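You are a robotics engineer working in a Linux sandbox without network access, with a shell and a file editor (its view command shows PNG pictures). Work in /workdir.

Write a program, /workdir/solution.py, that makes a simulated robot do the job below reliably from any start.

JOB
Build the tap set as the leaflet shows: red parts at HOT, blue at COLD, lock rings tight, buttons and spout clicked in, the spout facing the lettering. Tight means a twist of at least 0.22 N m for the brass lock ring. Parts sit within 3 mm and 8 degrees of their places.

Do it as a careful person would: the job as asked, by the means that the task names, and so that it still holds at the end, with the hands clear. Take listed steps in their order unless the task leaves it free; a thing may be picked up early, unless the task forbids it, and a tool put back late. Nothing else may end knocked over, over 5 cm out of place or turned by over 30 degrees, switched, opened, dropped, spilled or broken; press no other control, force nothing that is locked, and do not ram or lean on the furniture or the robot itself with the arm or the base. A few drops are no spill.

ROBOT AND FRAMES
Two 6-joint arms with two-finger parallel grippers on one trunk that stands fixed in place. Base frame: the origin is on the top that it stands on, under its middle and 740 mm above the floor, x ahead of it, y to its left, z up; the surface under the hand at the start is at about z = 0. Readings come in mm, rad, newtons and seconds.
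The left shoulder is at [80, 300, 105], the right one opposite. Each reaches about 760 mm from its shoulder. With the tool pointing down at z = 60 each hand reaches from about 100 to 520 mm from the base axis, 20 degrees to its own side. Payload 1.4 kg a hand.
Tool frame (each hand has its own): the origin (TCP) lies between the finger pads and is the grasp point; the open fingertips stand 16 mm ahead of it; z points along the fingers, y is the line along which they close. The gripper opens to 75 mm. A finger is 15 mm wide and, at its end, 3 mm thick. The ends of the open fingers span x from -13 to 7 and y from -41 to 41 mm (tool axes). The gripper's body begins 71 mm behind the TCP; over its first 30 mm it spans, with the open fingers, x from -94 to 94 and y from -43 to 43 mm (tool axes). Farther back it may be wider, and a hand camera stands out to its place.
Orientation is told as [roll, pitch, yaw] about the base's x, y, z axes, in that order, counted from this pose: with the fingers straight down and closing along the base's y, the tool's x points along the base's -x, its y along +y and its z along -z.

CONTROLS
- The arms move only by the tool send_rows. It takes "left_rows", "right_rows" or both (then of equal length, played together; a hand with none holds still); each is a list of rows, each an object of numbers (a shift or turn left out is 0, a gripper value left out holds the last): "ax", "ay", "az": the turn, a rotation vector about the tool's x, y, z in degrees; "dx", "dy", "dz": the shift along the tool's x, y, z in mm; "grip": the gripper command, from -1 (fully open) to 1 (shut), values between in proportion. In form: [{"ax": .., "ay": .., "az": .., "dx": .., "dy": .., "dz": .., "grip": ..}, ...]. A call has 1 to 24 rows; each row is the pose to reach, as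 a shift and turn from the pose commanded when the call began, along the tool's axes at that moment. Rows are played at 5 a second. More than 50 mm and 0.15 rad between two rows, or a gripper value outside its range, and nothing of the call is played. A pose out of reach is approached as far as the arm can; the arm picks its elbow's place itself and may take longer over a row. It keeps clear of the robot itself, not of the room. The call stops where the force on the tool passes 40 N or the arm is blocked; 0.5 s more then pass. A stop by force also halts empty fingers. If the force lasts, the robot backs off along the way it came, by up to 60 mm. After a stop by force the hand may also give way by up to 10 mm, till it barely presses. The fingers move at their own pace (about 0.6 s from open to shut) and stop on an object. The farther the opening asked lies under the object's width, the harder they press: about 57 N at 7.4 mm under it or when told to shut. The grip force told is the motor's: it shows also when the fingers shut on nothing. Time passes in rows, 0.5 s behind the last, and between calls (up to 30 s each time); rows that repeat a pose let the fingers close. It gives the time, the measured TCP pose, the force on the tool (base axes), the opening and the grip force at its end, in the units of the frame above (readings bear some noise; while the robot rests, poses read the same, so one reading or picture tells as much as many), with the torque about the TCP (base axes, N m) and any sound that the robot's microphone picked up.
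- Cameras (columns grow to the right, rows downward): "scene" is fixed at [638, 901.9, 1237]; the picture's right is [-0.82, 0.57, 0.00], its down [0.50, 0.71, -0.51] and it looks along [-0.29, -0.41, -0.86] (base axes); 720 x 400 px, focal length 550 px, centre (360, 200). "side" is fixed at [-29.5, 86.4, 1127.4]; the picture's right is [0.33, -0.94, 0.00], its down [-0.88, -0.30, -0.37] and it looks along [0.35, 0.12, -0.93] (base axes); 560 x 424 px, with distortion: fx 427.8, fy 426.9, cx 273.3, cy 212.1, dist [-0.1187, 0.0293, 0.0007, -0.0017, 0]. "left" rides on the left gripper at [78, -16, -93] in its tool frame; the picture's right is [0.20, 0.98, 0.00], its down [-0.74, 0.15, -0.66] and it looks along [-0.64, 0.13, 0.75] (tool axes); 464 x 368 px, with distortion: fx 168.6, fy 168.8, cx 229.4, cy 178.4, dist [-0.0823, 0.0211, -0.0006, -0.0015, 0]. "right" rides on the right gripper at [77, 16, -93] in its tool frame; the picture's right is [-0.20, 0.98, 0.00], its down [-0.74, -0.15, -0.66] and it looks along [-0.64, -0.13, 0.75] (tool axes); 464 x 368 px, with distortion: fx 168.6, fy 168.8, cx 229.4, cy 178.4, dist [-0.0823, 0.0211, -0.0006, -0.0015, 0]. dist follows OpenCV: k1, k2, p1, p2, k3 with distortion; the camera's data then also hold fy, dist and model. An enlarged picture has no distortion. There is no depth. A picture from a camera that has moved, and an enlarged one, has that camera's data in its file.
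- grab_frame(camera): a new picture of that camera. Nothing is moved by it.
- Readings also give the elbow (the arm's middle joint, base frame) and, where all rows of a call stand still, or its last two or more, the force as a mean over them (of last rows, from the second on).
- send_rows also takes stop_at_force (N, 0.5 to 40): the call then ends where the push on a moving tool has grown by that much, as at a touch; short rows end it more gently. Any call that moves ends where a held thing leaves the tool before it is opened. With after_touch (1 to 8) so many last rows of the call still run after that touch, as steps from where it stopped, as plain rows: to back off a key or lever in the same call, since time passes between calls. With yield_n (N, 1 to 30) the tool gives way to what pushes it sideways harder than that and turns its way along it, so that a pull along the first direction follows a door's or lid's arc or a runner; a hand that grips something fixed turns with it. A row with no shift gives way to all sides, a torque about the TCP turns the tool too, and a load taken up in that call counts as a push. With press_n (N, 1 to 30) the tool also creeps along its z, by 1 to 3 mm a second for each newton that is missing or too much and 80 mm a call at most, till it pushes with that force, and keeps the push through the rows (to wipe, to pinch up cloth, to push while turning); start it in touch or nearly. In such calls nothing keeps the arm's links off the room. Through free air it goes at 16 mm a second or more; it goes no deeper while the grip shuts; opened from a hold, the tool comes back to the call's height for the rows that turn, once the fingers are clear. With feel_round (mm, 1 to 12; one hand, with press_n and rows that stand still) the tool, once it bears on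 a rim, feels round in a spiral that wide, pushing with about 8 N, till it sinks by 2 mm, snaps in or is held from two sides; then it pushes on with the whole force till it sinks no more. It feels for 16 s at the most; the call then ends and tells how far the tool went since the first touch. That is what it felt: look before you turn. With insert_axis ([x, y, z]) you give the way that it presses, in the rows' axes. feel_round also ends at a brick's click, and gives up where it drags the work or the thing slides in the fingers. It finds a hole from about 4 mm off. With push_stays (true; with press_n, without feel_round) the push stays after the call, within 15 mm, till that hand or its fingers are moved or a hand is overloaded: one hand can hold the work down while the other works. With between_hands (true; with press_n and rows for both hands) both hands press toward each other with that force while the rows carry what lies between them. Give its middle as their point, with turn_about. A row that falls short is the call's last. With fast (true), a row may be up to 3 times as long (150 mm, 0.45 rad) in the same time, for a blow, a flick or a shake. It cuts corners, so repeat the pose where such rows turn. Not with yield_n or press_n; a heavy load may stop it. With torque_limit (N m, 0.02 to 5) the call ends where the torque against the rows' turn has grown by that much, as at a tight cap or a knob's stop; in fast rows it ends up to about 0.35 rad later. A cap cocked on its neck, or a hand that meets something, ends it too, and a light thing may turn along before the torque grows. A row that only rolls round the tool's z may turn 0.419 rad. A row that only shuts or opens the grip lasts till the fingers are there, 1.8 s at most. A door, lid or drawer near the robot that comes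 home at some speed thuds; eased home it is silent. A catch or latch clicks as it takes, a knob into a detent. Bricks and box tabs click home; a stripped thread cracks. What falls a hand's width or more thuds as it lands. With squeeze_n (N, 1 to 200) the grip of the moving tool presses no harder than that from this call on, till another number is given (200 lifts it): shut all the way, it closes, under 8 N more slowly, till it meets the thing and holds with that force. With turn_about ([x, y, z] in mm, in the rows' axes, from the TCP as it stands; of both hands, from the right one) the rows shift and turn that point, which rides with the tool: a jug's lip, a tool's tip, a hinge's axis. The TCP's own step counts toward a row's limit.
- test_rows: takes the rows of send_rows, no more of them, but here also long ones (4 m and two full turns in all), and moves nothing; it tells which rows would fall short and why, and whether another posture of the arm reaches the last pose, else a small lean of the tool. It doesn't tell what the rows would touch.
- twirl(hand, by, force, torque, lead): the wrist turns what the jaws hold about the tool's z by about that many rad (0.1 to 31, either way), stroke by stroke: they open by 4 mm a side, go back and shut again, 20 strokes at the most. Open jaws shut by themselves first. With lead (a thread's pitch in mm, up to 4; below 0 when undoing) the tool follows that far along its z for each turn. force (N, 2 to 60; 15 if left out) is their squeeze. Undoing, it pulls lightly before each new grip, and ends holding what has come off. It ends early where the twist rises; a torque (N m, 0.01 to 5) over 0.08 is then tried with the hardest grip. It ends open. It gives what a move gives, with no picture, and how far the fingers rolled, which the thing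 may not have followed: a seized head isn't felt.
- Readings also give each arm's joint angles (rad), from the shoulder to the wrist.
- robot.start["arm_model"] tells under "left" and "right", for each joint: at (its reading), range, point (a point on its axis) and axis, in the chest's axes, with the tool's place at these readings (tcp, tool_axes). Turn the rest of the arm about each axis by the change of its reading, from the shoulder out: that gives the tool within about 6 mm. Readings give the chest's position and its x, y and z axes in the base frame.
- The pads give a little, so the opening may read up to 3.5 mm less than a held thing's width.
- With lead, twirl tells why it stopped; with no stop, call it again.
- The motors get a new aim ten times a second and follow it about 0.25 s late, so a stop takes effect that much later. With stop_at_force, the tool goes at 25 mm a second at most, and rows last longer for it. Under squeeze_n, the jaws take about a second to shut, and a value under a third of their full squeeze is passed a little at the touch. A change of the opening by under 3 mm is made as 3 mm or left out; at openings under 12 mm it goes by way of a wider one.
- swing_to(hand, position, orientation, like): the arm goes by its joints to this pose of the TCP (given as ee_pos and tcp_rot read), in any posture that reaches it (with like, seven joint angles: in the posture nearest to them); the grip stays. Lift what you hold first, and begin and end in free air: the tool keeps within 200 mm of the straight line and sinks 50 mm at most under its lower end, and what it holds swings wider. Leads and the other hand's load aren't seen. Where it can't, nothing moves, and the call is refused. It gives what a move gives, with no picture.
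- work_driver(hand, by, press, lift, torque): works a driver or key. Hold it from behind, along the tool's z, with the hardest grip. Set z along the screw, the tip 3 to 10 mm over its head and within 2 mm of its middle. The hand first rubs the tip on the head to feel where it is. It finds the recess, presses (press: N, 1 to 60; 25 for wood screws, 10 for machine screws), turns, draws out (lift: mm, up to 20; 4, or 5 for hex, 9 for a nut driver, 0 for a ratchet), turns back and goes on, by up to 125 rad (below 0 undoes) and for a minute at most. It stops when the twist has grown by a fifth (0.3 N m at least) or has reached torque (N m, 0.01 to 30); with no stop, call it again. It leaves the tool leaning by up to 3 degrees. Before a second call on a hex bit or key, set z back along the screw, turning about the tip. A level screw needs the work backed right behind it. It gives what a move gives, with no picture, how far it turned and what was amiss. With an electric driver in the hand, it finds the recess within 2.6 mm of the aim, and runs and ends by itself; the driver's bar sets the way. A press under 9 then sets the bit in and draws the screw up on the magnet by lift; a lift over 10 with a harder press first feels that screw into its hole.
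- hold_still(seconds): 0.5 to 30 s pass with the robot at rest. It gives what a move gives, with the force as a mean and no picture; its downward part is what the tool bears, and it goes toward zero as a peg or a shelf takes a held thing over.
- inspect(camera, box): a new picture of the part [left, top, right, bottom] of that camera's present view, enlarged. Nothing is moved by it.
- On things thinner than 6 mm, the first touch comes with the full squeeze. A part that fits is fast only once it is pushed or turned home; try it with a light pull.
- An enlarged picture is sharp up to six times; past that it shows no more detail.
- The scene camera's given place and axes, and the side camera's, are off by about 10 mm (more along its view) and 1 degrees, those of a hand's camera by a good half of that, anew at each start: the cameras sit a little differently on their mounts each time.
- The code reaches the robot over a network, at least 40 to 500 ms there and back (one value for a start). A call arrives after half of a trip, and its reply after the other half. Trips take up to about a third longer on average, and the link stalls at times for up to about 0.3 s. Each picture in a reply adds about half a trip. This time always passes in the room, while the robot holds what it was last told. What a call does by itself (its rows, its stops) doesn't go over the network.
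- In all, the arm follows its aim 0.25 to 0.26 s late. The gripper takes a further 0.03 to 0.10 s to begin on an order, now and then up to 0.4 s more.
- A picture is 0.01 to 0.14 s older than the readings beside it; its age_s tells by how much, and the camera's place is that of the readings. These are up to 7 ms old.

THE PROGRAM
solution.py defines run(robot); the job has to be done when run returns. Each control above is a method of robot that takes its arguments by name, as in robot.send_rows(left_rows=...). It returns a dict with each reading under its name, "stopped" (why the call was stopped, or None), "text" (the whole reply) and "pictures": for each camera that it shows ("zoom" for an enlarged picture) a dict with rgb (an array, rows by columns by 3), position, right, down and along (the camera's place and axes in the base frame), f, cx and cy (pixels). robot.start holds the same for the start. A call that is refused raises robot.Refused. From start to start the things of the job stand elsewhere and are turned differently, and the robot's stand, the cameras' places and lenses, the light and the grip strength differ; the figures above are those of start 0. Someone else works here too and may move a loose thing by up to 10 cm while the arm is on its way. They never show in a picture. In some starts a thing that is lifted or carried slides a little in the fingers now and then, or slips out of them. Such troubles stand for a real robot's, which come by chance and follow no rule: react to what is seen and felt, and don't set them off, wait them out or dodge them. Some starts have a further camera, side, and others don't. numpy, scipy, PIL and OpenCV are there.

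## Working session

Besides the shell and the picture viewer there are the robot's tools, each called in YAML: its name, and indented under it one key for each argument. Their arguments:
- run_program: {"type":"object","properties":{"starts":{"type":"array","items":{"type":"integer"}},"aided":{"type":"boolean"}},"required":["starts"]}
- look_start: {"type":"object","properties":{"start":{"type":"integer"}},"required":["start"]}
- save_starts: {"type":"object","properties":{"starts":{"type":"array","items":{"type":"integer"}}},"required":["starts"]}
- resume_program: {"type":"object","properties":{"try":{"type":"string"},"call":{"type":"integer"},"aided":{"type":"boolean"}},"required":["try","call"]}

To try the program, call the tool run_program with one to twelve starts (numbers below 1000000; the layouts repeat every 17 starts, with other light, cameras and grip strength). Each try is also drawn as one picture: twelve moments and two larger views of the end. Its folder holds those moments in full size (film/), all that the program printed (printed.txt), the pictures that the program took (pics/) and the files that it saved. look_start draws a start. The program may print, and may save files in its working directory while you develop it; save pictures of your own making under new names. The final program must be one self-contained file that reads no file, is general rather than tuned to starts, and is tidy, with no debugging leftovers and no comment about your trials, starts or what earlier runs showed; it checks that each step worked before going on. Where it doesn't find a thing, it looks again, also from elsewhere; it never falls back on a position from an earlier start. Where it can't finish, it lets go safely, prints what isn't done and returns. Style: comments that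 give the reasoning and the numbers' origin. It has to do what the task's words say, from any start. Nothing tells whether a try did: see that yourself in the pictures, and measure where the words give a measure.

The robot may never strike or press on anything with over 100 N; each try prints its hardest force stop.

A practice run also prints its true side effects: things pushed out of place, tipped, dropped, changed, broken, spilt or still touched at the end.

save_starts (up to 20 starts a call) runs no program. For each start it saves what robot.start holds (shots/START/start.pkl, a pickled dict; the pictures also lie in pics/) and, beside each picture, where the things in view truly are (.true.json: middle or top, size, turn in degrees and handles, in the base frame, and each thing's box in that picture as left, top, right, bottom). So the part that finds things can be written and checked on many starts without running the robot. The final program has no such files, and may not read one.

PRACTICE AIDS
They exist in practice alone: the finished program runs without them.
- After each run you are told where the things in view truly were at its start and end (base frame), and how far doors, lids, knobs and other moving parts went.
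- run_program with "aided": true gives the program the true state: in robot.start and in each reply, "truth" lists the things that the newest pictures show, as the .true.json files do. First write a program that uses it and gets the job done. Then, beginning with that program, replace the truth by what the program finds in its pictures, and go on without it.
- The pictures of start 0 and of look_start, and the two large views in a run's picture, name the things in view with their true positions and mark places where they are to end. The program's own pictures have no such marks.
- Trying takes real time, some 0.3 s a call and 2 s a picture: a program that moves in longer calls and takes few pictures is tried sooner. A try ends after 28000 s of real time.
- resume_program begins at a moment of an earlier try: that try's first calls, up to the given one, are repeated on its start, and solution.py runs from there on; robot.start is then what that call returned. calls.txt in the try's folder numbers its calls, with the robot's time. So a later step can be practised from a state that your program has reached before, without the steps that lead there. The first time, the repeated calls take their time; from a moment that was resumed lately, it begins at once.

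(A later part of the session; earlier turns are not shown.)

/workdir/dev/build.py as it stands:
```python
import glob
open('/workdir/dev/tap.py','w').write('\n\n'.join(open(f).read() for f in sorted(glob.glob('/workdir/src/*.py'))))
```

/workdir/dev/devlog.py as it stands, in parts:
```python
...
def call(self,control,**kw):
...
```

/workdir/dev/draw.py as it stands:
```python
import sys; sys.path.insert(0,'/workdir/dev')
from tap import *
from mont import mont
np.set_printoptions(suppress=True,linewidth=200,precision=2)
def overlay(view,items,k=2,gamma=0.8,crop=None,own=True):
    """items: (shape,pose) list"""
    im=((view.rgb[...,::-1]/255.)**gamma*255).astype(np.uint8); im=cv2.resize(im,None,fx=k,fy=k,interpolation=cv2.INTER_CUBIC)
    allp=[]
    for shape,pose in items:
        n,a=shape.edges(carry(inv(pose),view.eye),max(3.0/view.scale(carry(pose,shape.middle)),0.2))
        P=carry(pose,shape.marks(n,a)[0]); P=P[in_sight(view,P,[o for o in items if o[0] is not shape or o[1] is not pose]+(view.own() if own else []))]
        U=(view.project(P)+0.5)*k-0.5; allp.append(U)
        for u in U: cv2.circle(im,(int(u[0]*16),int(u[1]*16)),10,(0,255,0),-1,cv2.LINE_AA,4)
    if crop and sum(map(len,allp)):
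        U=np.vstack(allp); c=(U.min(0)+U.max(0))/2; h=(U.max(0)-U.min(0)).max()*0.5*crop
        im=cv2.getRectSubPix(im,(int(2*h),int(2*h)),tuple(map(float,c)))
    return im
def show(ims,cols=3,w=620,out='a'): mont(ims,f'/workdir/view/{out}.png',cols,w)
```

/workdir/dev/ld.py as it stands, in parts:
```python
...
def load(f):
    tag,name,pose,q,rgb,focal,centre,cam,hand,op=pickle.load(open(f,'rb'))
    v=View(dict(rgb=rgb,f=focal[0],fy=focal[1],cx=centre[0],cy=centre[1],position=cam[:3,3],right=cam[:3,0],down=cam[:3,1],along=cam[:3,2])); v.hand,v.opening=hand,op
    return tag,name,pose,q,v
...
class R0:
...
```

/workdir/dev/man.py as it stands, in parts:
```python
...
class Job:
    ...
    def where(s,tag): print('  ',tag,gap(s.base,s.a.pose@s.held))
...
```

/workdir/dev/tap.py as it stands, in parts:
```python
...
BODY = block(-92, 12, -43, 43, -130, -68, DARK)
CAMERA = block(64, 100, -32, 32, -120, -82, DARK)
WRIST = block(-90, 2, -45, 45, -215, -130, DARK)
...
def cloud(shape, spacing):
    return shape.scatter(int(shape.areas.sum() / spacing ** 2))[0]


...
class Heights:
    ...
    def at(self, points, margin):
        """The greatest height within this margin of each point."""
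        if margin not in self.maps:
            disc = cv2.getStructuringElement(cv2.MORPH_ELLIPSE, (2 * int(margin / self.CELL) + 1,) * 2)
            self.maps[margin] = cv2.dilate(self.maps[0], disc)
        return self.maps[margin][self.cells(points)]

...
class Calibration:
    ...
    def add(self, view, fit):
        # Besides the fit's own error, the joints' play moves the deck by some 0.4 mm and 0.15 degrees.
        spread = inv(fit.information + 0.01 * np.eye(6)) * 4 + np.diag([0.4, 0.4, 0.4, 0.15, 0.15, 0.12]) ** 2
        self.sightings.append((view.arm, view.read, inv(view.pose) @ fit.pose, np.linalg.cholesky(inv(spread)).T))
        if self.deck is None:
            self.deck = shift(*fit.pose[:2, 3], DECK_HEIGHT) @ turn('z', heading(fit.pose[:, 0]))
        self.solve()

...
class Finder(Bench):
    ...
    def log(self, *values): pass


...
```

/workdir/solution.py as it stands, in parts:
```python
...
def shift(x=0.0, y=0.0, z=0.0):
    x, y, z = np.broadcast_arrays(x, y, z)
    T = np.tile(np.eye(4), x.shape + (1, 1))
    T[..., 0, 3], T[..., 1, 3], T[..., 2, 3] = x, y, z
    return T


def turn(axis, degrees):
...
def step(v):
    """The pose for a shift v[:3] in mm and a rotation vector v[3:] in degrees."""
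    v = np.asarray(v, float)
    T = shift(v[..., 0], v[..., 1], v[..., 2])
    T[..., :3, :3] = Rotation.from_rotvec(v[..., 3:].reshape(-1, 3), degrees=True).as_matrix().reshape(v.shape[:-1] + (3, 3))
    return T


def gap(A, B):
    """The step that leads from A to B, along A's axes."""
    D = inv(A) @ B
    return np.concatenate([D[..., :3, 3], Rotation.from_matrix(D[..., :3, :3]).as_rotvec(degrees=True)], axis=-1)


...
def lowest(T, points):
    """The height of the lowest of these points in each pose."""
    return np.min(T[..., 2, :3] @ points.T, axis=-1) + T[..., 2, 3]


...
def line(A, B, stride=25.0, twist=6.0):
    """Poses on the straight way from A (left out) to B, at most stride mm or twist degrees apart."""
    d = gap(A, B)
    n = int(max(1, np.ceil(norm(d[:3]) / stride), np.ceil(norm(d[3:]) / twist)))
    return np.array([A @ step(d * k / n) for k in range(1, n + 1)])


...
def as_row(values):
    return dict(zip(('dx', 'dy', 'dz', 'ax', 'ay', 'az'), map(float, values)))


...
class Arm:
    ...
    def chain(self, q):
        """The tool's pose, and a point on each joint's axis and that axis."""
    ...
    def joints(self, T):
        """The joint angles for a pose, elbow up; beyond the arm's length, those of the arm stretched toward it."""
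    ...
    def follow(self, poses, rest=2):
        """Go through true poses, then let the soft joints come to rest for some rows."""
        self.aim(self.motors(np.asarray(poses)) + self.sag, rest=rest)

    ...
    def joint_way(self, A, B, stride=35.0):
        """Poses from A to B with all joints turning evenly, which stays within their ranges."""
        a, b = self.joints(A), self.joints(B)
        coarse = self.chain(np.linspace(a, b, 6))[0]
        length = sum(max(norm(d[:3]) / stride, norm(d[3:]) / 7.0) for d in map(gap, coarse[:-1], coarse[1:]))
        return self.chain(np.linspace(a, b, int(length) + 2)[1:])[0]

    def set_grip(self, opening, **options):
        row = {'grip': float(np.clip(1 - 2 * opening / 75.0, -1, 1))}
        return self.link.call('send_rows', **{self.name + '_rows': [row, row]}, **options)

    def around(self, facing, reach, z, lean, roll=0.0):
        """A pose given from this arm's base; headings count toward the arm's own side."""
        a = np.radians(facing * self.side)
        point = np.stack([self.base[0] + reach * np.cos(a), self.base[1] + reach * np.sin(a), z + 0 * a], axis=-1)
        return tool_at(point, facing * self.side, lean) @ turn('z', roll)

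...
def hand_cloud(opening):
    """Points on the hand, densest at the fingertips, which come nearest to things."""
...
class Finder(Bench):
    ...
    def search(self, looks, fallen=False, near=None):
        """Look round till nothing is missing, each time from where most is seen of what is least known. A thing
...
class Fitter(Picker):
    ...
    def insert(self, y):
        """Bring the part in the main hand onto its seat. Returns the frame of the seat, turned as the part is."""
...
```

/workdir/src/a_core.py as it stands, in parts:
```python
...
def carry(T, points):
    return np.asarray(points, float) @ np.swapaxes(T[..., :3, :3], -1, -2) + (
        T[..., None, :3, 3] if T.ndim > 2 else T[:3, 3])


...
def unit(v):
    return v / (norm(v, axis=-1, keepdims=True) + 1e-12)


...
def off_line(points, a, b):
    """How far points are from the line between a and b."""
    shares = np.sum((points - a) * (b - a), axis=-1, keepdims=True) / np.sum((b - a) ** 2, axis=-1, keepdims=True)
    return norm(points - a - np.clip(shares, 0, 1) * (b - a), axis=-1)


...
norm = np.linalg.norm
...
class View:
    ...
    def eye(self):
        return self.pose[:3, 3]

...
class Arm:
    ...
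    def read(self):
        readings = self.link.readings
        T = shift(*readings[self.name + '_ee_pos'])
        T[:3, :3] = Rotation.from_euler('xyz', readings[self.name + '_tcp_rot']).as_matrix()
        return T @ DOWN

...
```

```bash
cd /workdir; python3 - <<'EOF'
import pickle,collections,re
D=pickle.load(open('runs/027_start0/probe.pkl','rb'))
print(len(D))
C=collections.Counter(re.sub(r'[\d.]+','#',d[2]) for d in D)
for k,v in C.most_common(6): print(v,k[:600])
print([d[2] for d in D if 'body' in d[2]][:2])
import numpy as np
s=np.array([float(x) for d in D for x in re.findall(r'short by ([\d.]+) mm',d[2])]); print(np.sort(s)[:40])
EOF
grep -h -E "grip left red button" runs/*_start0/log.txt | head; ls dev; grep -h -B1 -A7 "close_on" runs/0[34]*_start0/moves.txt | grep -E "at \[1[01234]" | head -8 | cut -c1-150
```

```text
900
537 every row is in reach
102 left hand would fall short: row # (row #: the arm would meet the robot's body; short by # mm and # rad; no clear posture reaches the last pose from here)
59 left hand would fall short: row #, # (row #: joint # at its end (# is at the shoulder); short by # mm and # rad; another posture of the arm reaches the last pose)
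35 left hand would fall short: row #, # (row #: joint # at its end (# is at the shoulder); short by # mm and # rad; no clear posture reaches the last pose from here)
34 left hand would fall short: row # (row #: the arm would meet the robot's body; short by # mm and # rad; no clear posture reaches the last pose from here; it does with the tool turned by [-#, #, -#] rad about the base axes)
20 left hand would fall short: row # (row #: joint # at its end (# is at the shoulder); short by # mm and # rad; another posture of the arm reaches the last pose)
["left hand would fall short: row 2 (row 2: the arm would meet the robot's body; short by 20.0 mm and 0.087 rad; no clear posture reaches the last pose from here; it does with the tool turned by [0.0, 0.244, -0.087] rad about the base axes)", "left hand would fall short: row 2 (row 2: the arm would meet the robot's body; short by 81.0 mm and 1.012 rad; no clear posture reaches the last pose from here; it does with the tool turned by [-0.087, 0.244, -0.035] rad about the base axes)"]
[ 3.  4.  4.  4.  4.  4.  4.  5.  5.  5.  5.  5.  6.  6.  6.  6.  6.  6.
  6.  7.  7.  7.  7.  7.  8.  8.  8.  8.  8.  8.  8.  9.  9.  9.  9. 10.
 10. 11. 11. 11.]
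 968 grip left red button [115.77 376.42   6.45] lean 8.88 opening 75.00
 271 grip left red button [116.51 374.75   6.37] lean 15.55 opening 75.00
__pycache__
aided.py
build.py
bundle.py
cal1.pkl
cal1.py
cal2.py
cal3.py
cmp.py
devlog.py
dims.json
dims.json.new
draw.py
ed.py
exp.py
fake.py
feas.py
final.py
final_046.py
full.py
geo.py
geo2.py
geo3.py
header.txt
kin.py
ld.py
lg.sh
lib0.py
lm.pkl
lm.py
lm2.py
man.py
mont.py
parts0.py
s1.py
s2.py
s3.py
s4.py
s5.py
selfc.py
stuck.py
t1.pkl
t1.py
t2.pkl
t2.py
t3.pkl
t3.py
t4.py
t5.py
t6.py
t7.py
t8.py
t9.py
tap.py
tumble.py
v1.py
v2.py
 263 l follow route 11 at [120.6 462.4 105. ] q [ 65. -12. 105.  86.   1.  19.] cmd-read [ 0.09 -0.43  0.5  -0.41  0.02  0.34] F [0.3 2.7 0.7]
 265 l settle close_on 8 at [120.2 460.6  96.1] q [ 65. -12. 107.  84.   1.  18.] cmd-read [-0.05  0.13  0.14 -0.34 -0.03  0.13] F [ 0.   0.3 -0.2]
 267 l glide reach 6 at [120.  461.4  59.9] q [ 65. -10. 114.  75.   1.  18.] cmd-read [-0.11  0.36  0.37 -0.49 -0.1   0.03] F [ 0.2 -0.4  0.4]
 270 l glide lift 6 at [119.8 460.9  92.6] q [ 65. -11. 108.  83.   1.  18.] cmd-read [-0.01 -0.67 -0.54  0.36 -0.07  0.09] F [ 0.  -0.5 -1.2]
 244 l follow route 10 at [120.2 462.8 105.9] q [ 66. -12. 106.  85.   1.  18.] cmd-read [ 0.09  0.21  0.38  0.05 -0.23  0.  ] F [ 0.2 -0.5  0.7]
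 247 l settle close_on 8 at [118.7 461.1  97.3] q [ 65. -12. 107.  84.   1.  19.] cmd-read [-0.17 -0.03  0.31 -0.31 -0.1  -0.17] F [0.  0.5 0.2]
 249 l glide reach 6 at [118.3 460.7  61.6] q [ 65. -11. 114.  75.   1.  19.] cmd-read [-0.18  0.41  0.46 -0.62 -0.18 -0.23] F [-0.1  0.4  0.7]
 252 l glide lift 6 at [117.6 458.8  93.5] q [ 65. -12. 108.  83.   1.  19.] cmd-read [-0.06 -0.39 -0.66  0.33 -0.09 -0.05] F [ 0.9 -0.8 -1.8]
```

```bash
cd /workdir; cat > dev/probe2.py <<'EOF'
import sys,re; sys.path.insert(0,'/workdir/dev')
from devlog import *
def ask(arm,poses,grip=None):
    rows=[as_row(gap(arm.command,T)) for T in poses]
    if grip is not None:
        for r in rows: r['grip']=grip
    try: return arm.link.call('test_rows',left_rows=rows)['text']
    except Trouble as t: return 'refused '+str(t)
def first(text):
    m=re.search(r'\(row (\d+): ([^;]*); short by ([\d.]+) mm and ([\d.]+) rad',text)
    return (int(m[1]),m[2],float(m[3]),float(m[4])) if m else (0,text[:60],0,0)
@guarded
def run(robot):
    j=Fitter(robot); arm=j.arms[0]; R=np.random.default_rng(5)
    arm.follow(line(arm.pose, shift(z=60) @ arm.pose), 0)
    arm.follow(arm.joint_way(arm.pose, arm.around(0,230,200,15)), 3)
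    out=[]
    for op in (75,33,10):
        arm.set_grip(op); n=0
        while n<450:
            h=R.uniform(-110,110); z=R.choice([R.uniform(10,30),R.uniform(10,130)]); r=R.uniform(60,110)
            T=arm.around(h,r,z,0)@step([0,0,0,*R.normal(size=2)*12,0])@turn('z',R.uniform(-150,150))
            out_dir=np.array([np.cos(np.radians(h)),np.sin(np.radians(h)),0])
            poses=shift(*(np.arange(20,-1,-1)[:,None]*4.0*out_dir).T)@T
            q=arm.joints(poses); room=np.minimum(q-arm.limits[:,0],arm.limits[:,1]-q).min(axis=1)
            k=int(np.cumprod(room>1).sum())
            if k<10 or lowest(T,hand_cloud(op))<-3: continue
            poses=poses[:k]
            above=arm.chain(np.r_[q[0,0],0,95,75,q[0,4:]])[0]
            lead=[arm.joint_way(arm.command,above,150)[len(arm.joint_way(arm.command,above,150))//2],above,arm.chain((arm.joints(above)+q[0])/2)[0]]
            t=ask(arm,[*lead,*poses]); f=first(t); n+=1
            g=first(ask(arm,[*lead,*poses],-1.0 if op<50 else 1.0)) if n<40 else None
            out.append((op,poses,f,g))
    pickle.dump(out,open('probe.pkl','wb'))
EOF
python3 dev/build.py; cp dev/probe2.py solution.py
```

```text
(no output)
```

run_program:
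  starts: [0]
  aided: true

```text
start 0: the program ran to its end; ended at 232 s after 1472 calls; force stops 0; side effects: none; picture: runs/047_start0/film.png
truly, at the start (base frame, mm): red valve middle [408.0, 296.0, 38.0], turned -75.0 degrees; silver bell cover middle [196.0, 299.0, 19.0], turned 8.0 degrees; gold cross handle middle [221.0, -167.0, 11.0], turned -112.0 degrees; blue valve middle [121.0, 463.0, 38.0], turned 43.0 degrees; silver bell cover middle [314.0, -90.0, 19.0], turned 147.0 degrees; gold cross handle middle [223.0, -69.0, 11.0], turned -10.0 degrees; gold spout collar middle [613.0, 480.0, 7.0], turned 3.0 degrees; brass lock ring middle [361.0, 613.0, 8.0], turned 37.0 degrees; red button middle [118.0, 378.0, 6.0], turned 78.0 degrees; brass lock ring middle [233.0, 543.0, 8.0], turned -80.0 degrees; blue button middle [121.0, 122.0, 6.0], turned -175.0 degrees; silver spout middle [406.0, 413.0, 14.0], turned 96.0 degrees; valve block middle [294.0, 455.0, 13.0], turned -90.0 degrees; tap set leaflet middle [560.0, 102.0, 133.0], turned -88.0 degrees
truly, at the end (base frame, mm): red valve middle [408.0, 296.0, 38.0], turned -75.0 degrees; silver bell cover middle [196.0, 299.0, 19.0], turned 8.0 degrees; gold cross handle middle [221.0, -167.0, 11.0], turned -112.0 degrees; blue valve middle [121.0, 463.0, 38.0], turned 43.0 degrees; silver bell cover middle [314.0, -90.0, 19.0], turned 147.0 degrees; gold cross handle middle [223.0, -69.0, 11.0], turned -10.0 degrees; gold spout collar middle [613.0, 480.0, 7.0], turned 3.0 degrees; brass lock ring middle [361.0, 613.0, 8.0], turned 37.0 degrees; red button middle [118.0, 378.0, 6.0], turned 78.0 degrees; brass lock ring middle [233.0, 543.0, 8.0], turned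 -80.0 degrees; blue button middle [121.0, 122.0, 6.0], turned -175.0 degrees; silver spout middle [406.0, 413.0, 14.0], turned 96.0 degrees; valve block middle [294.0, 455.0, 13.0], turned -90.0 degrees; tap set leaflet middle [560.0, 102.0, 133.0], turned -88.0 degrees
```

```bash
cd /workdir; cp dev/final_046.py solution.py; cat runs/047_start0/log.txt | tail -3; cat > dev/selfc2.py <<'EOF'
import sys,pickle,collections,re; sys.path.insert(0,'/workdir/dev')
from ld import *
D=pickle.load(open('/workdir/runs/047_start0/probe.pkl','rb'))
arm=Fitter(R0(0)).arms[0]
if __name__=='__main__':
    print(collections.Counter((d[0],d[2][1],'lead' if 0<d[2][0]<=4 else '') for d in D))
    print([(d[0],d[2][0],d[3][0]) for d in D if d[3] and 'body' in d[2][1]+d[3][1]][:60])
    B=[d for d in D if 'body' in d[2][1] and d[2][0]>4]
    print(np.percentile([d[2][2] for d in B],[0,10,50,90,100]),np.percentile([d[2][3] for d in B],[0,10,50,90,100]))
    print(arm.limits,arm.base,arm.shoulder,arm.links,arm.wrist)
EOF
python3 dev/selfc2.py
```

```text
Counter({(10, "the arm would meet the robot's body", ''): 298, (33, "the arm would meet the robot's body", ''): 293, (75, "the arm would meet the robot's body", ''): 281, (75, "the arm would meet the robot's body", 'lead'): 110, (33, "the arm would meet the robot's body", 'lead'): 73, (10, 'every row is in reach', ''): 69, (33, 'every row is in reach', ''): 64, (10, "the arm would meet the robot's body", 'lead'): 64, (75, 'every row is in reach', ''): 40, (33, 'joint 6 at its end (1 is at the shoulder)', 'lead'): 20, (75, 'joint 6 at its end (1 is at the shoulder)', 'lead'): 19, (10, 'joint 6 at its end (1 is at the shoulder)', 'lead'): 18, (10, 'joint 4, 6 at its end (1 is at the shoulder)', 'lead'): 1})
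[(75, 9, 9), (75, 2, 2), (75, 23, 23), (75, 11, 11), (75, 11, 11), (75, 10, 10), (75, 24, 24), (75, 21, 21), (75, 10, 10), (75, 13, 13), (75, 9, 9), (75, 12, 12), (75, 23, 23), (75, 4, 4), (75, 3, 3), (75, 20, 20), (75, 21, 21), (75, 22, 22), (75, 4, 4), (75, 10, 10), (75, 4, 4), (75, 11, 11), (75, 13, 13), (75, 7, 7), (75, 4, 4), (75, 22, 22), (75, 2, 2), (75, 4, 4), (33, 2, 2), (33, 20, 20), (33, 4, 4), (33, 17, 17), (33, 12, 12), (33, 10, 10), (33, 17, 17), (33, 2, 2), (33, 17, 17), (33, 17, 17), (33, 10, 10), (33, 14, 14), (33, 11, 11), (33, 17, 17), (33, 11, 11), (33, 15, 15), (33, 21, 21), (33, 13, 13), (33, 20, 20), (33, 11, 11), (33, 2, 2), (33, 11, 11), (33, 4, 4), (33, 22, 22), (33, 4, 4), (33, 17, 17), (33, 11, 11), (33, 2, 2), (33, 2, 2), (33, 13, 13), (33, 4, 4), (33, 4, 4)]
[3. 3. 5. 7. 7.] [0. 0. 0. 0. 0.]
[[-173.    148.  ]
 [ -87.99  118.01]
 [ -11.78  161.22]
 [ -74.24  101.76]
 [ -88.     88.  ]
 [-118.    118.  ]] [ 60.  299.9 105. ] 20.00099997500125 [np.float64(264.0361149539964), np.float64(252.1816408860883), np.float64(73.93416558095467)] [ -44.07   -0.08 -166.35]
```

```bash
cd /workdir; cat >> dev/selfc2.py <<'EOF'
B=[d for d in D if 'body' in d[2][1] and d[2][0]>4]
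T=np.array([shift(*unit(d[1][0][:3,3]-d[1][-1][:3,3])*d[2][2])@d[1][d[2][0]-4] for d in B]); OP=np.array([d[0] for d in B]); q=arm.joints(T)
W=shift(-60,-299.9,0)@T; L=turn('z',-q[:,0])@W
def box(P,lo,hi): return norm(np.maximum(np.maximum(lo-P,P-hi),0),axis=-1).min(-1)
def cap(P,x,z0,z1): return np.hypot(np.hypot(P[...,0]-x,P[...,1]),P[...,2]-np.clip(P[...,2],z0,z1)).min(-1)
def feats(opf):
    F={}
    fing=np.array([carry(np.eye(4),hand_cloud(opf(o)))[:-150] for o in OP])
    for n,pts in (('fing',fing),('body',cloud(BODY,8)),('cam',cloud(CAMERA,6)),('wrist',cloud(WRIST,10))):
        PW,PL=((np.einsum('nij,nkj->nki',M[:,:3,:3],np.broadcast_to(pts,(len(M),)+pts.shape[-2:]))+M[:,None,:3,3]) for M in (W,L))
        F[n+' plate']=box(PW,np.array([-38,-102,0]),np.array([38,102,20]))
        F[n+' col']=cap(PW,0,0,70)
        F[n+' sh']=cap(PL,20,105,105)
        a=np.radians(q[:,1]); u=np.stack([np.sin(a),0*a,np.cos(a)],-1)[:,None]; P=PL-[20,0,105]
        F[n+' up']=norm(P-np.clip((P*u).sum(-1),0,200)[...,None]*u,axis=-1).min(-1)
    return F
if __name__=='__main__':
    F=feats(lambda o:o)
    for k in ('fing plate','fing col','fing sh','body col','body sh','body up','cam col','cam sh','cam up','wrist up'):
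        print(k,*[np.percentile(F[k][OP==o],[0,2,5,10,20,30,50]).round() for o in (75,33,10)])
EOF
python3 dev/selfc2.py | tail -10
```

```text
fing plate [ 0.  0.  4.  9. 18. 24. 41.] [ 0.  0.  4. 11. 17. 22. 38.] [ 0.  0.  3.  9. 15. 20. 33.]
fing col [40. 58. 60. 66. 71. 76. 84.] [53. 57. 60. 63. 68. 74. 85.] [53. 55. 57. 61. 66. 71. 81.]
fing sh [32. 40. 45. 47. 49. 51. 57.] [30. 36. 39. 42. 46. 48. 58.] [27. 30. 34. 37. 40. 44. 56.]
body col [ 66.  71.  79.  86.  94. 103. 112.] [60. 65. 67. 70. 75. 84. 99.] [58. 61. 63. 67. 72. 77. 90.]
body sh [36. 45. 54. 59. 69. 71. 82.] [34. 40. 43. 47. 49. 53. 69.] [31. 35. 38. 41. 44. 48. 63.]
body up [36. 45. 54. 59. 68. 71. 79.] [34. 40. 43. 47. 49. 53. 67.] [31. 35. 38. 41. 44. 48. 63.]
cam col [ 25.  34.  39.  56.  76.  89. 112.] [ 32.  47.  57.  64.  72.  82. 103.] [24. 34. 44. 58. 71. 80. 97.]
cam sh [ 6. 12. 16. 27. 45. 57. 84.] [ 9. 17. 29. 39. 46. 53. 78.] [ 7. 13. 19. 34. 45. 52. 75.]
cam up [ 6. 10. 13. 20. 30. 41. 73.] [ 2. 10. 17. 25. 36. 43. 66.] [ 4. 10. 15. 23. 38. 43. 67.]
wrist up [ 50.  60.  68.  76.  88.  96. 108.] [38. 51. 59. 64. 73. 79. 95.] [30. 43. 50. 58. 67. 73. 86.]
```

```bash
cd /workdir; cat > dev/selfc3.py <<'EOF'
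from selfc2 import *
def seg(P,a,b): return off_line(P,a,b)
up=np.stack([np.sin(np.radians(q[:,1])),0*q[:,1],np.cos(np.radians(q[:,1]))],-1)
def margins(x,nf,nb):
    f=x[:4*nf].reshape(nf,4); b=x[4*nf:4*(nf+nb)].reshape(nb,4); g=x[4*(nf+nb):]
    pts=np.concatenate([(f[None,:,:3]+OP[:,None,None]*[0,0.5,0])*[1,s,1] for s in (1,-1)]+[np.broadcast_to(b[:,:3],(len(OP),nb,3))],axis=1); r=np.r_[f[:,3],f[:,3],b[:,3]]
    PW,PL=(np.einsum('nij,nkj->nki',M[:,:3,:3],pts)+M[:,None,:3,3] for M in (W,L))
    d=[seg(PW,np.array([g[0],-g[1],g[2]]),np.array([g[0],g[1],g[2]]))-g[3],
       seg(PW,np.array([0,0,g[4]]),np.array([0,0,g[5]+.1]))-g[6],
       seg(PL,np.array([g[7],-g[8],g[9]]),np.array([g[7],g[8],g[9]]))-g[10],
       seg(PL,np.array([20,0,105])+up[:,None]*g[11],np.array([20,0,105])+up[:,None]*264)-g[12]]
    return np.stack(d,axis=1)-r
def res(x,nf,nb,t):
    m=margins(x,nf,nb).reshape(len(OP),-1); lo=m.min(1,keepdims=True)
    return lo[:,0]-t*np.log(np.exp(-(m-lo)/t).sum(1))
if __name__=='__main__':
  best=None
  for seed in range(4):
    R=np.random.default_rng(seed)
    f=np.array([(0,2,5,10),(-10,8,-25,15),(-30,12,-55,20)],float); b=np.array([(41,0,-117,50),(-44,0,-100,40),(-44,0,-166,40),(0,0,-80,30)],float)
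    x=np.r_[(f+R.normal(size=f.shape)*4).ravel(),(b+R.normal(size=b.shape)*8).ravel(),0,60,0,45,20,60,55,20,10,105,35,30,35]
    for t in (4,1.5,0.3):
        x=least_squares(res,x,args=(3,4,t),loss='soft_l1',f_scale=1.5,max_nfev=40).x
    e=res(x,3,4,0.01); print(seed,np.percentile(e,[1,5,25,50,75,95,99]).round(1))
    if best is None or np.abs(e).mean()<best[0]: best=np.abs(e).mean(),x
  x=best[1]; print(x[:28].reshape(-1,4).round(),x[28:].round()); m=margins(x,3,4).reshape(len(OP),-1); print(np.bincount(m.argmin(1),minlength=40).reshape(4,-1))
  pickle.dump(x,open('/tmp/x.pkl','wb'))
EOF
cd dev; time python3 selfc3.py
```

```text
0 [-8.7 -5.8 -1.9 -0.   1.9  5.   7.7]
1 [-8.6 -5.8 -1.9 -0.1  1.9  4.9  7.4]
2 [-8.7 -6.1 -1.9  0.   2.   4.9  7.5]
3 [-8.5 -5.6 -1.9  0.   1.9  5.1  7.6]
[[  -1.    1.   -3.   11.]
 [  -2.    9.  -55.   21.]
 [ -56.   -4.  -59.   34.]
 [  85.  -21. -124.   24.]
 [ -23.    1.  -88.   43.]
 [ -44.   15. -161.   39.]
 [ -11.   22.  -81.   25.]] [  1.  71.  41.  42.  20.  62.  52.  20.  -0. 102.  47.  25.  38.]
[[ 76  63  25  71  39  27   1   1   0   3]
 [  0   0   0   0   0   0   0   0   0   0]
 [ 33  61  30  18  65  33  63  41   1  47]
 [  0   0   0   0   0   0 174   0   0   0]]
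real	0m53.412s
user	1m17.017s
sys	0m2.778s
```

```bash
cd /workdir/dev; cat > selfc4.py <<'EOF'
from selfc2 import *
from scipy.optimize import minimize
a=np.radians(q[:,1]); U=turn('y',-q[:,1])@shift(-20,0,-105)@L
M=[W,L,U]
def model(x,nf,nb,frames,t,op=OP,grad=True):
    n=nf+nb; h=x[:4*n].reshape(n,4); g=x[4*n:].reshape(-1,4); N=len(op)
    sg=np.r_[np.ones(nf),-np.ones(nf),np.ones(nb)]; idx=np.r_[np.arange(nf),np.arange(n)]; isf=np.r_[np.ones(2*nf),np.zeros(nb)]
    pts=np.broadcast_to(h[idx,:3],(N,len(idx),3)).copy(); pts[...,1]=(pts[...,1]+op[:,None]/2*isf)*sg
    P=[np.einsum('nij,nkj->nki',m[:,:3,:3],pts)+m[:,None,:3,3] for m in M]
    Q=np.stack([P[f] for f in frames],1); s=np.sign(Q[...,1]); Q=Q.copy(); Q[...,1]*=s
    V=Q-g[None,:,None,:3]; dist=norm(V,axis=-1); m=dist-g[None,:,None,3]-h[idx,3]
    lo=m.min((1,2),keepdims=True); w=np.exp(-(m-lo)/t); tot=w.sum((1,2),keepdims=True); w/=tot; e=(lo-t*np.log(tot))[:,0,0]
    if not grad: return e,m
    u=V/dist[...,None]*w[...,None]; Jg=np.concatenate([-u.sum(2),-w.sum(2)[...,None]],-1)
    u[...,1]*=s; Rm=np.stack([M[f][:,:3,:3] for f in frames],1); v=np.einsum('ngij,ngki->nkj',Rm,u); v[...,1]*=sg
    Jh=np.zeros((N,n,4)); np.add.at(Jh,(slice(None),idx),np.concatenate([v,-w.sum(1)[...,None]],-1))
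    return e,np.c_[Jh.reshape(N,-1),Jg.reshape(N,-1)]
def fit(seed,op=OP,sel=slice(None)):
    R=np.random.default_rng(seed)
    f=np.array([(0,2,5,8),(-5,4,-18,12),(-2,9,-55,20),(-50,5,-59,25)],float); b=np.array([(85,-21,-124,24),(70,-10,-95,20),(-23,0,-88,40),(-44,0,-161,39),(-11,22,-81,25),(-11,-22,-81,25)],float)
    g=np.array([(0,75,30,42),(0,35,40,42),(0,0,60,45),(20,0,102,47),(0,0,45,38),(0,0,90,38),(0,0,135,38)],float); fr=[0,0,0,1,2,2,2]
    x0=np.r_[f.ravel(),b.ravel(),g.ravel()]; x=x0+R.normal(size=len(x0))*5
    for t in (4,2,1,0.3):
        x=least_squares(lambda x:np.r_[model(x,4,6,fr,t,op)[0][sel],(x-x0)*0.02],x,lambda x:np.r_[model(x,4,6,fr,t,op)[1][sel],np.eye(len(x))*0.02],loss='soft_l1',f_scale=1.0,max_nfev=40).x
    return x,model(x,4,6,fr,0.01,op,False)
if __name__=='__main__':
    x,(e,m)=fit(0,OP*0+75); print('fixed opening',np.percentile(e,[1,5,25,50,75,95,99]).round(1))
    res=[fit(s) for s in range(6)]
    for x,(e,m) in res: print(np.percentile(e,[1,5,25,50,75,95,99]).round(1))
    x,(e,m)=min(res,key=lambda r:np.abs(r[1][0]).mean()); print(x.reshape(-1,4).round()); print(np.bincount(m.reshape(len(m),-1).argmin(1),minlength=7*14).reshape(7,-1)); pickle.dump(x,open('/tmp/x4.pkl','wb'))
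EOF
time python3 selfc4.py
```

```text
fixed opening [-0.5 -0.3 -0.1  0.   0.2  0.6  1. ]
[-6.6 -3.6 -1.1  0.   1.1  3.8  6. ]
[-7.9 -3.4 -0.9  0.   1.   3.7  7.5]
[-6.1 -3.3 -0.9  0.   1.   3.9  7.1]
[-6.8 -3.3 -1.1  0.   1.2  3.7  7.1]
[-6.4 -3.5 -1.1 -0.   1.1  3.6  6. ]
[-6.6 -3.2 -0.9  0.   1.1  4.   7.5]
[[  -1.   -2.    2.   11.]
 [  -0.    8.  -36.   12.]
 [  -2.   16.  -64.   13.]
 [ -57.   -5.  -61.   34.]
 [  96.  -14. -107.    5.]
 [  78.  -20. -113.   20.]
 [ -50.    0.  -89.   40.]
 [ -37.   11. -129.   35.]
 [  -6.   38.  -79.    9.]
 [ -12.  -14.  -81.   27.]
 [  11.   83.   43.   29.]
 [  -3.   81.   42.   33.]
 [  30.   72.   47.   17.]
 [  20.   -3.  104.   49.]
 [  15.    3.   36.   33.]
 [   9.    6.   60.   30.]
 [ -34.  -12.  106.   72.]]
[[24 42  4 12 25 27  0 16  1  0  0  0  1  0]
 [25 28  0  5 23 14  3  5  0  0  0  0  0  0]
 [10  9  4  6  8 11  0  7  0  0  0  0  0  0]
 [24 24 46 27 11 22 44 30 18 55 11  8 44 32]
 [ 0  0  0  1  0  0  0  1 39 65  0  0  0  0]
 [ 0  0  0  0  0  0  0  0 16 17  0  0  0  0]
 [ 0  0  0  0  0  0  0  0 17 10  0  0  0  0]]
real	0m40.301s
user	1m15.313s
sys	0m4.365s
```

```bash
cd /workdir/dev; cat > selfc5.py <<'EOF'
from selfc4 import *
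op=OP*0+75
res=[fit(s,op) for s in range(4)]
for x,(e,m) in res: print(np.percentile(e,[1,5,25,50,75,95,99]).round(1))
for x,(e,m) in sorted(res,key=lambda r:np.abs(r[1][0]).mean())[:2]:
    print(x.reshape(-1,4).round(1).tolist()); print(np.bincount(m.reshape(len(m),-1).argmin(1),minlength=7*14).reshape(7,-1))
EOF
python3 selfc5.py
```

```text
[-0.5 -0.3 -0.1  0.   0.2  0.6  1. ]
[-0.4 -0.3 -0.2  0.   0.2  0.6  0.9]
[-0.4 -0.3 -0.2  0.   0.2  0.7  1. ]
[-0.4 -0.3 -0.1  0.   0.2  0.5  0.9]
[[21.4, -5.9, 23.0, -23.6], [-3.7, -5.9, -25.2, -8.8], [-37.7, -29.7, -147.6, 50.7], [-44.8, -31.5, -138.5, 50.6], [-40.1, -0.6, -164.5, 51.8], [-2.0, -18.7, -107.1, 51.1], [-18.0, 7.8, -96.8, 51.1], [-44.0, -0.0, -166.6, 50.7], [-40.3, 9.8, -149.7, 50.7], [-39.6, -0.5, -122.3, 51.0], [-4.0, 82.0, 33.6, 34.3], [7.0, 72.8, 24.0, 36.8], [-6.2, 8.7, 69.0, 44.3], [106.8, -182.6, 172.2, 132.7], [154.7, -857.8, 41.7, 807.5], [172.0, -86.1, 86.3, 35.9], [-0.1, -0.0, 135.1, 38.0]]
[[  0   0   0   0   0   3   0   0   0   0   2   0   0   0]
 [  2   0   0   0   1   0   0   0   0   0   0   0   0   0]
 [  0   0   0   0   0   0   0   0   0   3   0   0   0   0]
 [  0   0   6   8   0   0  13   5   0   0   1  62   7   4]
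 [  0   0  10  14   0   0   9   7 141   6   8 486   6  21]
 [  0   0   1   1   0   0   0   0  21   0   0  24   0   0]
 [  0   0   0   0   0   0   0   0   0   0   0   0   0   0]]
[[6.9, -26.9, 34.5, -32.5], [-40.8, -26.2, -94.4, 51.7], [-26.4, -30.7, -119.6, 51.9], [-48.9, -26.8, -124.9, 51.7], [-40.0, -0.7, -164.6, 52.7], [94.5, -12.0, -111.3, 1.0], [-17.3, -0.6, -105.2, 52.1], [-44.2, -0.2, -166.1, 51.6], [-33.1, 18.2, -121.2, 52.0], [-35.4, -12.8, -126.8, 51.8], [-2.3, 93.3, 5.0, 46.0], [-0.7, 35.0, 39.3, 41.1], [-12.8, -0.0, 121.8, 43.5], [116.1, -303.3, 180.9, 252.3], [157.9, -721.2, 46.4, 670.0], [0.7, -2.8, 114.3, 43.0], [79.7, 1.6, 126.7, 33.7]]
[[  3   2   0   0   1   0   0   0   0   0   0   0   0   0]
 [  0   0   0   0   0   1   0   0   0   0   0   0   0   0]
 [  0   0   0   0   0   0   0   0   0   0   0   0   3   4]
 [  0   3   0   1   0   2   3   4   0   0   1 168   2   0]
 [  0   4  12   9   0   1   9   5 143   0   2 451  10  13]
 [  0   0   0   0   0   0   0   0   0   7   0   0   0   0]
 [  0   0   0   0   0   0   0   0   0   0   3   0   5   0]]
```

```bash
cd /workdir/dev; sed -i 's/loss=.soft_l1.,f_scale=1.0,max_nfev=40)/bounds=(x0-np.tile([35,30,35,14],len(x0)\/\/4)-1,x0+np.tile([35,30,35,14],len(x0)\/\/4)+1),loss="soft_l1",f_scale=1.0,max_nfev=40)/; s/x=x0+R.normal(size=len(x0))\*5/x=x0+R.uniform(-9,9,len(x0))/' selfc4.py; cat > selfc5.py <<'EOF'
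from selfc4 import *
for name,op in (('fixed',OP*0+75),('actual',OP)):
    res=[fit(s,op) for s in range(3)]
    for x,(e,m) in res: print(name,np.percentile(e,[1,5,25,50,75,95,99]).round(1),[e[OP==o].mean().round(1) for o in (75,33,10)])
    x,(e,m)=min(res,key=lambda r:np.abs(r[1][0]).mean())
    print(x.reshape(-1,4).round().astype(int).tolist()); print(np.bincount(m.reshape(len(m),-1).argmin(1),minlength=7*14).reshape(7,-1))
EOF
python3 selfc5.py
```

```text
fixed [-13.2  -8.1  -2.3  -0.1   2.2   8.2  15. ] [np.float64(1.6), np.float64(-0.4), np.float64(-1.1)]
fixed [-14.9 -10.6  -2.6   0.1   2.3   9.   14. ] [np.float64(1.8), np.float64(-0.7), np.float64(-1.9)]
fixed [-14.5  -9.4  -2.3   0.    2.6  10.8  15.8] [np.float64(3.4), np.float64(-0.7), np.float64(-1.9)]
[[-3, 7, 17, 0], [25, 17, -43, 1], [-6, 38, -45, 5], [-69, 8, -42, 10], [49, -14, -128, 39], [36, -8, -106, 32], [-30, 0, -111, 43], [-80, 3, -149, 54], [-12, 32, -80, 10], [-3, 5, -45, 19], [16, 98, 32, 27], [-34, 66, 31, 31], [36, -31, 85, 37], [56, -31, 85, 39], [36, -31, 15, 40], [36, -26, 54, 33], [36, 19, 171, 44]]
[[ 50   9  12  15  39   7   9  17   0   0   0   0   0  31]
 [  6   7   4   2   7   7   2   0   0   0   0   0   0   0]
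 [  1   0  10   3   0   3   9   2   1   2   0   0   0   0]
 [  5  14  52  16   5  18  34  16   0   6  23   2  18  10]
 [  0  18  14   7   0  16  18   7 108  11  52   9   4  10]
 [  0   1   2   0   0   1   1   0  97  14   0   0   0   0]
 [  0   0   0   0   0   0   0   0   8   0   0   0   0   0]]
actual [-6.5 -3.8 -1.2  0.   1.2  3.7  7.3] [np.float64(-0.0), np.float64(-0.0), np.float64(0.1)]
actual [-7.4 -3.3 -1.   0.   1.1  4.   6.9] [np.float64(0.1), np.float64(-0.0), np.float64(0.2)]
actual [-6.7 -3.3 -1.  -0.   1.1  3.6  7.3] [np.float64(-0.0), np.float64(0.0), np.float64(0.2)]
[[-1, -1, 1, 16], [-1, 8, -37, 19], [-1, 17, -65, 18], [-55, -5, -61, 40], [98, -15, -105, 9], [82, -20, -111, 23], [-52, 0, -89, 46], [-37, 9, -129, 43], [-5, 38, -80, 15], [-13, -11, -81, 35], [2, 71, 40, 37], [-12, 66, 43, 29], [3, 13, 93, 44], [24, -1, 105, 39], [8, 2, 33, 33], [4, 7, 59, 28], [-23, -5, 104, 53]]
[[62 67  6 21 65 48  3 27  1  0  0  0  3  0]
 [ 2  3  0  0  0  0  0  0  0  0  0  0  0  0]
 [ 0  0  0  0  0  0  1  0  0 27  0  0  0  0]
 [23 27 41 29 11 23 40 31 16 28 12  8 45 30]
 [ 0  0  0  1  0  0  0  1 37 69  0  0  1  0]
 [ 0  0  0  0  0  0  0  0 17 19  0  0  0  0]
 [ 0  0  0  0  0  0  0  0 17 10  0  0  0  0]]
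```

```bash
cd /workdir/dev; cat > selfc6.py <<'EOF'
from selfc2 import *
def margins(x,T,op,nf):
    q=arm.joints(T); W=shift(-60,-299.9,0)@T; L=turn('z',-q[:,0])@W
    up=np.stack([np.sin(np.radians(q[:,1])),0*q[:,1],np.cos(np.radians(q[:,1]))],-1)
    h=x[7:].reshape(-1,4); f,b=h[:nf],h[nf:]; g=x[:7]
    pts=np.concatenate([(f[None,:,:3]+op[:,None,None]*[0,0.5,0])*[1,s,1] for s in (1,-1)]+[np.broadcast_to(b[:,:3],(len(op),len(b),3))],axis=1); r=np.r_[f[:,3],f[:,3],b[:,3]]
    PW,PL=(np.einsum('nij,nkj->nki',M[:,:3,:3],pts)+M[:,None,:3,3] for M in (W,L)); sh=np.array([20,0,105.])
    d=[off_line(PW,np.array([0,-g[0],g[1]]),np.array([0,g[0],g[1]]))-g[2], norm(PL-sh,axis=-1)-g[3], off_line(PL,sh,sh+up[:,None]*264)-g[4]]
    return np.stack(d,axis=1)-r
def res(x,t,nf):
    m=margins(x,T,OP,nf).reshape(len(OP),-1); lo=m.min(1,keepdims=True)
    return lo[:,0]-t*np.log(np.exp(-(m-lo)/t).sum(1))
O=pickle.load(open('/workdir/runs/027_start0/probe.pkl','rb'))
O=[d for d in O if ("robot's body" in d[2] and 'row 1' not in d[2]) or 'fall short' not in d[2]]
bad=np.array(["robot's body" in t for _,_,t in O]); TO=np.array([d[0] for d in O])
x0=np.r_[71,40,37,40,30,0,0,np.ravel([(-1,-1,1,16),(-1,8,-37,19),(-1,17,-65,18),(-55,-5,-61,40),(95,-15,-105,12),(80,-20,-111,23),(-52,0,-89,46),(-40,0,-140,43),(-5,35,-80,15),(-10,-25,-81,25)])].astype(float)
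x=x0
for t in (2,1,0.3): x=least_squares(lambda x:np.r_[res(x,t,4),(x-x0)*0.05],x,loss='soft_l1',f_scale=1.5,max_nfev=25).x
x=x.round(); e=res(x,0.01,4); print(np.percentile(e,[1,5,25,50,75,95,99]).round(1)); print(x[:5],x[7:].reshape(-1,4).astype(int).tolist())
m=margins(x,T,OP,4).reshape(len(OP),-1); print(np.bincount(m.argmin(1),minlength=42).reshape(3,-1))
mo=margins(x,TO,np.full(len(TO),75.),4).min((1,2)); print(len(O),bad.sum(),'refused with margin',np.sort(mo[bad])[::-1][:12].round(),'allowed with',np.sort(mo[~bad])[:12].round())
for k in np.argsort(-mo*bad)[:6]: print(mo[k].round(),TO[k,:3,3].round(),O[k][1].round(),O[k][2][60:110])
EOF
python3 selfc6.py
```

```text
[-8.1 -4.2 -1.3  0.2  1.5  4.5  7.1]
[69. 39. 40. 42. 35.] [[1, 1, 2, 13], [-1, 9, -38, 17], [-1, 19, -66, 16], [-53, -5, -61, 39], [97, -24, -141, 22], [78, -17, -105, 23], [-79, -2, -90, 50], [-26, 5, -95, 43], [-4, 39, -81, 13], [-12, -14, -82, 32]]
[[ 67  67   6  26  62  46   3  17   0   4   5   0   3   0]
 [ 22  25  41  30  12  22  46  26   5  68  16   9  46  31]
 [  0   0   0   0   0   0   0   0 121  46   0   0   0   0]]
743 206 refused with margin [110. 107.  44.  39.  36.   1.   0.  -1.  -1.  -2.  -2.  -2.] allowed with [-24. -11. -11. -10. -10. -10. -10. -10.  -9.  -7.  -6.  -6.]
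110.0 [ 46.  46. 108.] [-105.   -3.   98.   81.   -5.   55.]  the robot's body; short by 81.0 mm and 1.012 rad;
107.0 [ 51.  87. 169.] [-105.  -12.   91.   99.   -2.   73.]  the robot's body; short by 4.0 mm and 0.192 rad; 
44.0 [44. 88. 63.] [-104.   26.   87.   98.  -10.   10.]  the robot's body; short by 119.0 mm and 0.768 rad
39.0 [126.  79.  29.] [-91.   3. 114.  62. -21.  12.]  the robot's body; short by 23.0 mm and 0.087 rad;
36.0 [38. 68. 94.] [-103.  -19.  114.   64.   -6.   16.]  the robot's body; short by 95.0 mm and 0.419 rad;
1.0 [ 44. 164. 166.] [-140.  -46.  115.   90.  -32.    7.]  the robot's body; short by 99.0 mm and 0.96 rad; 
```

```bash
cd /workdir/dev; cat >> selfc6.py <<'EOF'
def pole(x,T):
    h=x[7:].reshape(-1,4); f,b=h[:4],h[4:]
    pts=np.vstack([(f[:,:3]+[0,37.5,0])*[1,s,1] for s in (1,-1)]+[b[:,:3]]); r=np.r_[f[:,3],f[:,3],b[:,3]]
    return (norm(carry(T,pts)[...,:2]-[10,0],axis=-1)-r).min(1)
p=pole(x,TO); o=np.argsort(p)[:24]; print([(int(p[k]),int(bad[k]),int(mo[k])) for k in o])
keep=p>70; TO,bad=TO[keep],bad[keep]
def hinge(x):
    mo=margins(x,TO,np.full(len(TO),75.),4).min((1,2)); return np.where(bad,np.maximum(mo+2,0),np.maximum(-mo-3,0))*2
for t in (1,0.3): x=least_squares(lambda x:np.r_[res(x,t,4),(x-x0)*0.05,hinge(x)],x,loss='soft_l1',f_scale=1.5,max_nfev=15).x
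x=x.round(); e=res(x,0.01,4); print(np.percentile(e,[1,5,25,50,75,95,99]).round(1)); print(x[:5],x[7:].reshape(-1,4).astype(int).tolist())
mo=margins(x,TO,np.full(len(TO),75.),4).min((1,2)); print('refused with margin',np.sort(mo[bad])[::-1][:12].round(),'allowed with',np.sort(mo[~bad])[:12].round())
EOF
python3 selfc6.py | tail -4
```

```text
[(-32, 1, 110), (-30, 1, -2), (-27, 0, 105), (-25, 1, 44), (-10, 1, 35), (8, 0, 94), (11, 0, 43), (13, 0, 109), (15, 0, 120), (15, 1, 38), (16, 0, 82), (17, 1, 107), (17, 0, 119), (17, 0, 85), (17, 0, 91), (21, 0, 59), (22, 0, 133), (24, 0, 113), (26, 0, 128), (27, 0, 45), (31, 0, 100), (32, 0, 43), (34, 0, 83), (34, 0, 72)]
[-7.4 -3.9 -1.   0.4  1.8  5.   7.6]
[69. 38. 39. 42. 38.] [[1, 1, 3, 13], [-1, 9, -38, 18], [-1, 18, -65, 17], [-53, -5, -61, 40], [93, -23, -131, 19], [75, -17, -108, 23], [-80, -2, -90, 50], [-27, 5, -95, 44], [-4, 39, -81, 13], [-12, -14, -82, 32]]
refused with margin [ 3.  1. -1. -1. -1. -2. -2. -2. -2. -3. -3. -3.] allowed with [-11.  -8.  -8.  -7.  -7.  -5.  -4.  -4.  -3.  -3.  -3.  -3.]
```

```bash
cd /workdir/dev; cp -r ../src /workdir/dev/src_046; python3 - <<'EOF'
import re
s=open('selfc6.py').read()
s=s[:s.index('def pole')].replace("norm(PL-sh,axis=-1)-g[3], off_line(PL,sh,sh+up[:,None]*264)-g[4]]","off_line(PL,sh,sh+up[:,None]*264)-40]").replace("np.array([0,g[0],g[1]]))-g[2]","np.array([0,g[0],g[1]]))-40").replace('minlength=42).reshape(3,-1)','minlength=26).reshape(2,-1)')
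s=s[:s.index('x0=')]+'''
x0=np.r_[69,38,37,40,30,0,0,np.ravel([[1, 1, 3, 13], [-1, 9, -38, 18], [-1, 18, -65, 17], [-53, -5, -61, 40], [93, -23, -131, 19], [75, -17, -108, 23], [-80, -2, -90, 50], [-27, 5, -95, 44], [-12, -14, -82, 32]])].astype(float)
keep=norm(TO[:,:2,3]-[10,0],axis=1)>190; TO,bad=TO[keep],bad[keep]
def hinge(x):
    mo=margins(x,TO,np.full(len(TO),75.),4).min((1,2)); return np.where(bad,np.maximum(mo+2,0),np.maximum(-mo-3,0))*2
x=x0
for t in (1,0.3): x=least_squares(lambda x:np.r_[res(x,t,4),(x-x0)*0.05,hinge(x)],x,loss='soft_l1',f_scale=1.5,max_nfev=15).x
x=x.round(); e=res(x,0.01,4); print(np.percentile(e,[1,5,25,50,75,95,99]).round(1)); print(x[:2],x[7:].reshape(-1,4).astype(int).tolist())
m=margins(x,T,OP,4).reshape(len(OP),-1); print(np.bincount(m.argmin(1),minlength=26).reshape(2,-1))
mo=margins(x,TO,np.full(len(TO),75.),4).min((1,2)); print('refused with margin',np.sort(mo[bad])[::-1][:12].round(),'allowed with',np.sort(mo[~bad])[:12].round())
'''
open('selfc7.py','w').write(s)
EOF
python3 selfc7.py; grep -n "room(\|tightness(\|\.apart(\|neighbour" ../src/*.py | cut -c1-170
```

```text
[-8.8 -5.6 -1.6 -0.2  1.3  4.1  7.5]
[67. 37.] [[1, 1, 3, 15], [0, 10, -38, 19], [-1, 19, -66, 18], [-52, -5, -61, 41], [91, -23, -129, 19], [73, -17, -111, 25], [-76, 0, -96, 55], [-7, 36, -83, 19], [-13, -13, -82, 36]]
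[[ 72  67   5  27  64  47   3  16   0   1   3   3   0]
 [ 21  27  39  29   9  23  43  24 146  93  25  51  34]]
refused with margin [-2. -2. -2. -3. -3. -3. -3. -3. -3. -4. -4. -4.] allowed with [-9. -8. -7. -4. -4. -4. -4. -4. -4. -3. -3. -3.]
../src/a_core.py:248:        self.neighbour = self.skeleton(self.read) * [1, -1, 1]      # the other arm's, as it waits
../src/a_core.py:289:    def room(self, T):
../src/a_core.py:298:        return np.min([ends, 0.7 * (q[..., 2] - 24), 0.6 * (folded - 80), 0.25 * (self.apart(T) - 85)], axis=0)
../src/a_core.py:303:        return np.min([off_line(points, a, b) + [0, 0, 20, -25] for a, b in zip(self.neighbour[:-1], self.neighbour[1:])], axis=(0, -1))
../src/a_core.py:400:        own, other = ((foot - poses[0][:3, 3]) * [1, 1, 0] for foot in (self.base, self.neighbour[0]))
../src/e_room.py:107:        lack = (np.maximum(depths(poses, 6) + 10, 0) + 0.15 * np.maximum(depths(poses, 24) + 10, 0) + 0.5 * np.maximum(5 - arm.room(poses), 0)
../src/g_bench.py:10:def tightness(arm, tools):
../src/g_bench.py:12:    room = arm.room(tools)
../src/g_bench.py:24:    return np.where((arm.room(up) > 3)[..., None, None], up, up @ shift(z=-30))
../src/g_bench.py:31:    along, upward = arm.room(tools @ turn('y', -slopes) @ shift(z=-HOVER) @ turn('y', slopes))
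../src/g_bench.py:52:            self.other(arm).neighbour = arm.skeleton(self.parked(arm))
../src/g_bench.py:82:            costs[left] += tightness(arm, poses) / len(backs) + np.where(arm_depths(arm, poses, heights) < 0, 0, np.inf)
../src/g_bench.py:98:        costs[steep] = (kind.grips.costs[numbers] + 0.4 * far + tightness(arm, raised(arm, tools)) / 3
../src/g_bench.py:125:        good = (norm(tools[:, :2, 3] - arm.base[:2], axis=1) > 230) & (arm.apart(tools) > 150)
../src/g_bench.py:139:        costs = tightness(self.main, shift(z=kind.over) @ tools) / 2
../src/g_bench.py:192:        totals = costs[picks] + prospects[places] + np.where(tools[:, 2, 2] < -0.45, tightness(arm, shift(z=LIFT) @ tools) / 2, np.inf)
../src/g_bench.py:231:            totals += tightness(arm, poses @ grips) + tightness(arm, shift(z=LIFT) @ poses @ grips) / 2
../src/h_find.py:86:        if arm.room(pose) < 3 or not self.go_to_look(arm, pose):
../src/h_find.py:156:        poses = poses[arm.room(poses) > 6]
../src/i_work.py:92:            free &= arm.room(slides @ arm.pose) > 2
../src/i_work.py:151:            costs += tightness(arm, poses)
../src/j_fit.py:145:        spare *= (arm.room(deepest) > 4) & (heights.clearance(deepest, points, 2) > 0)
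```

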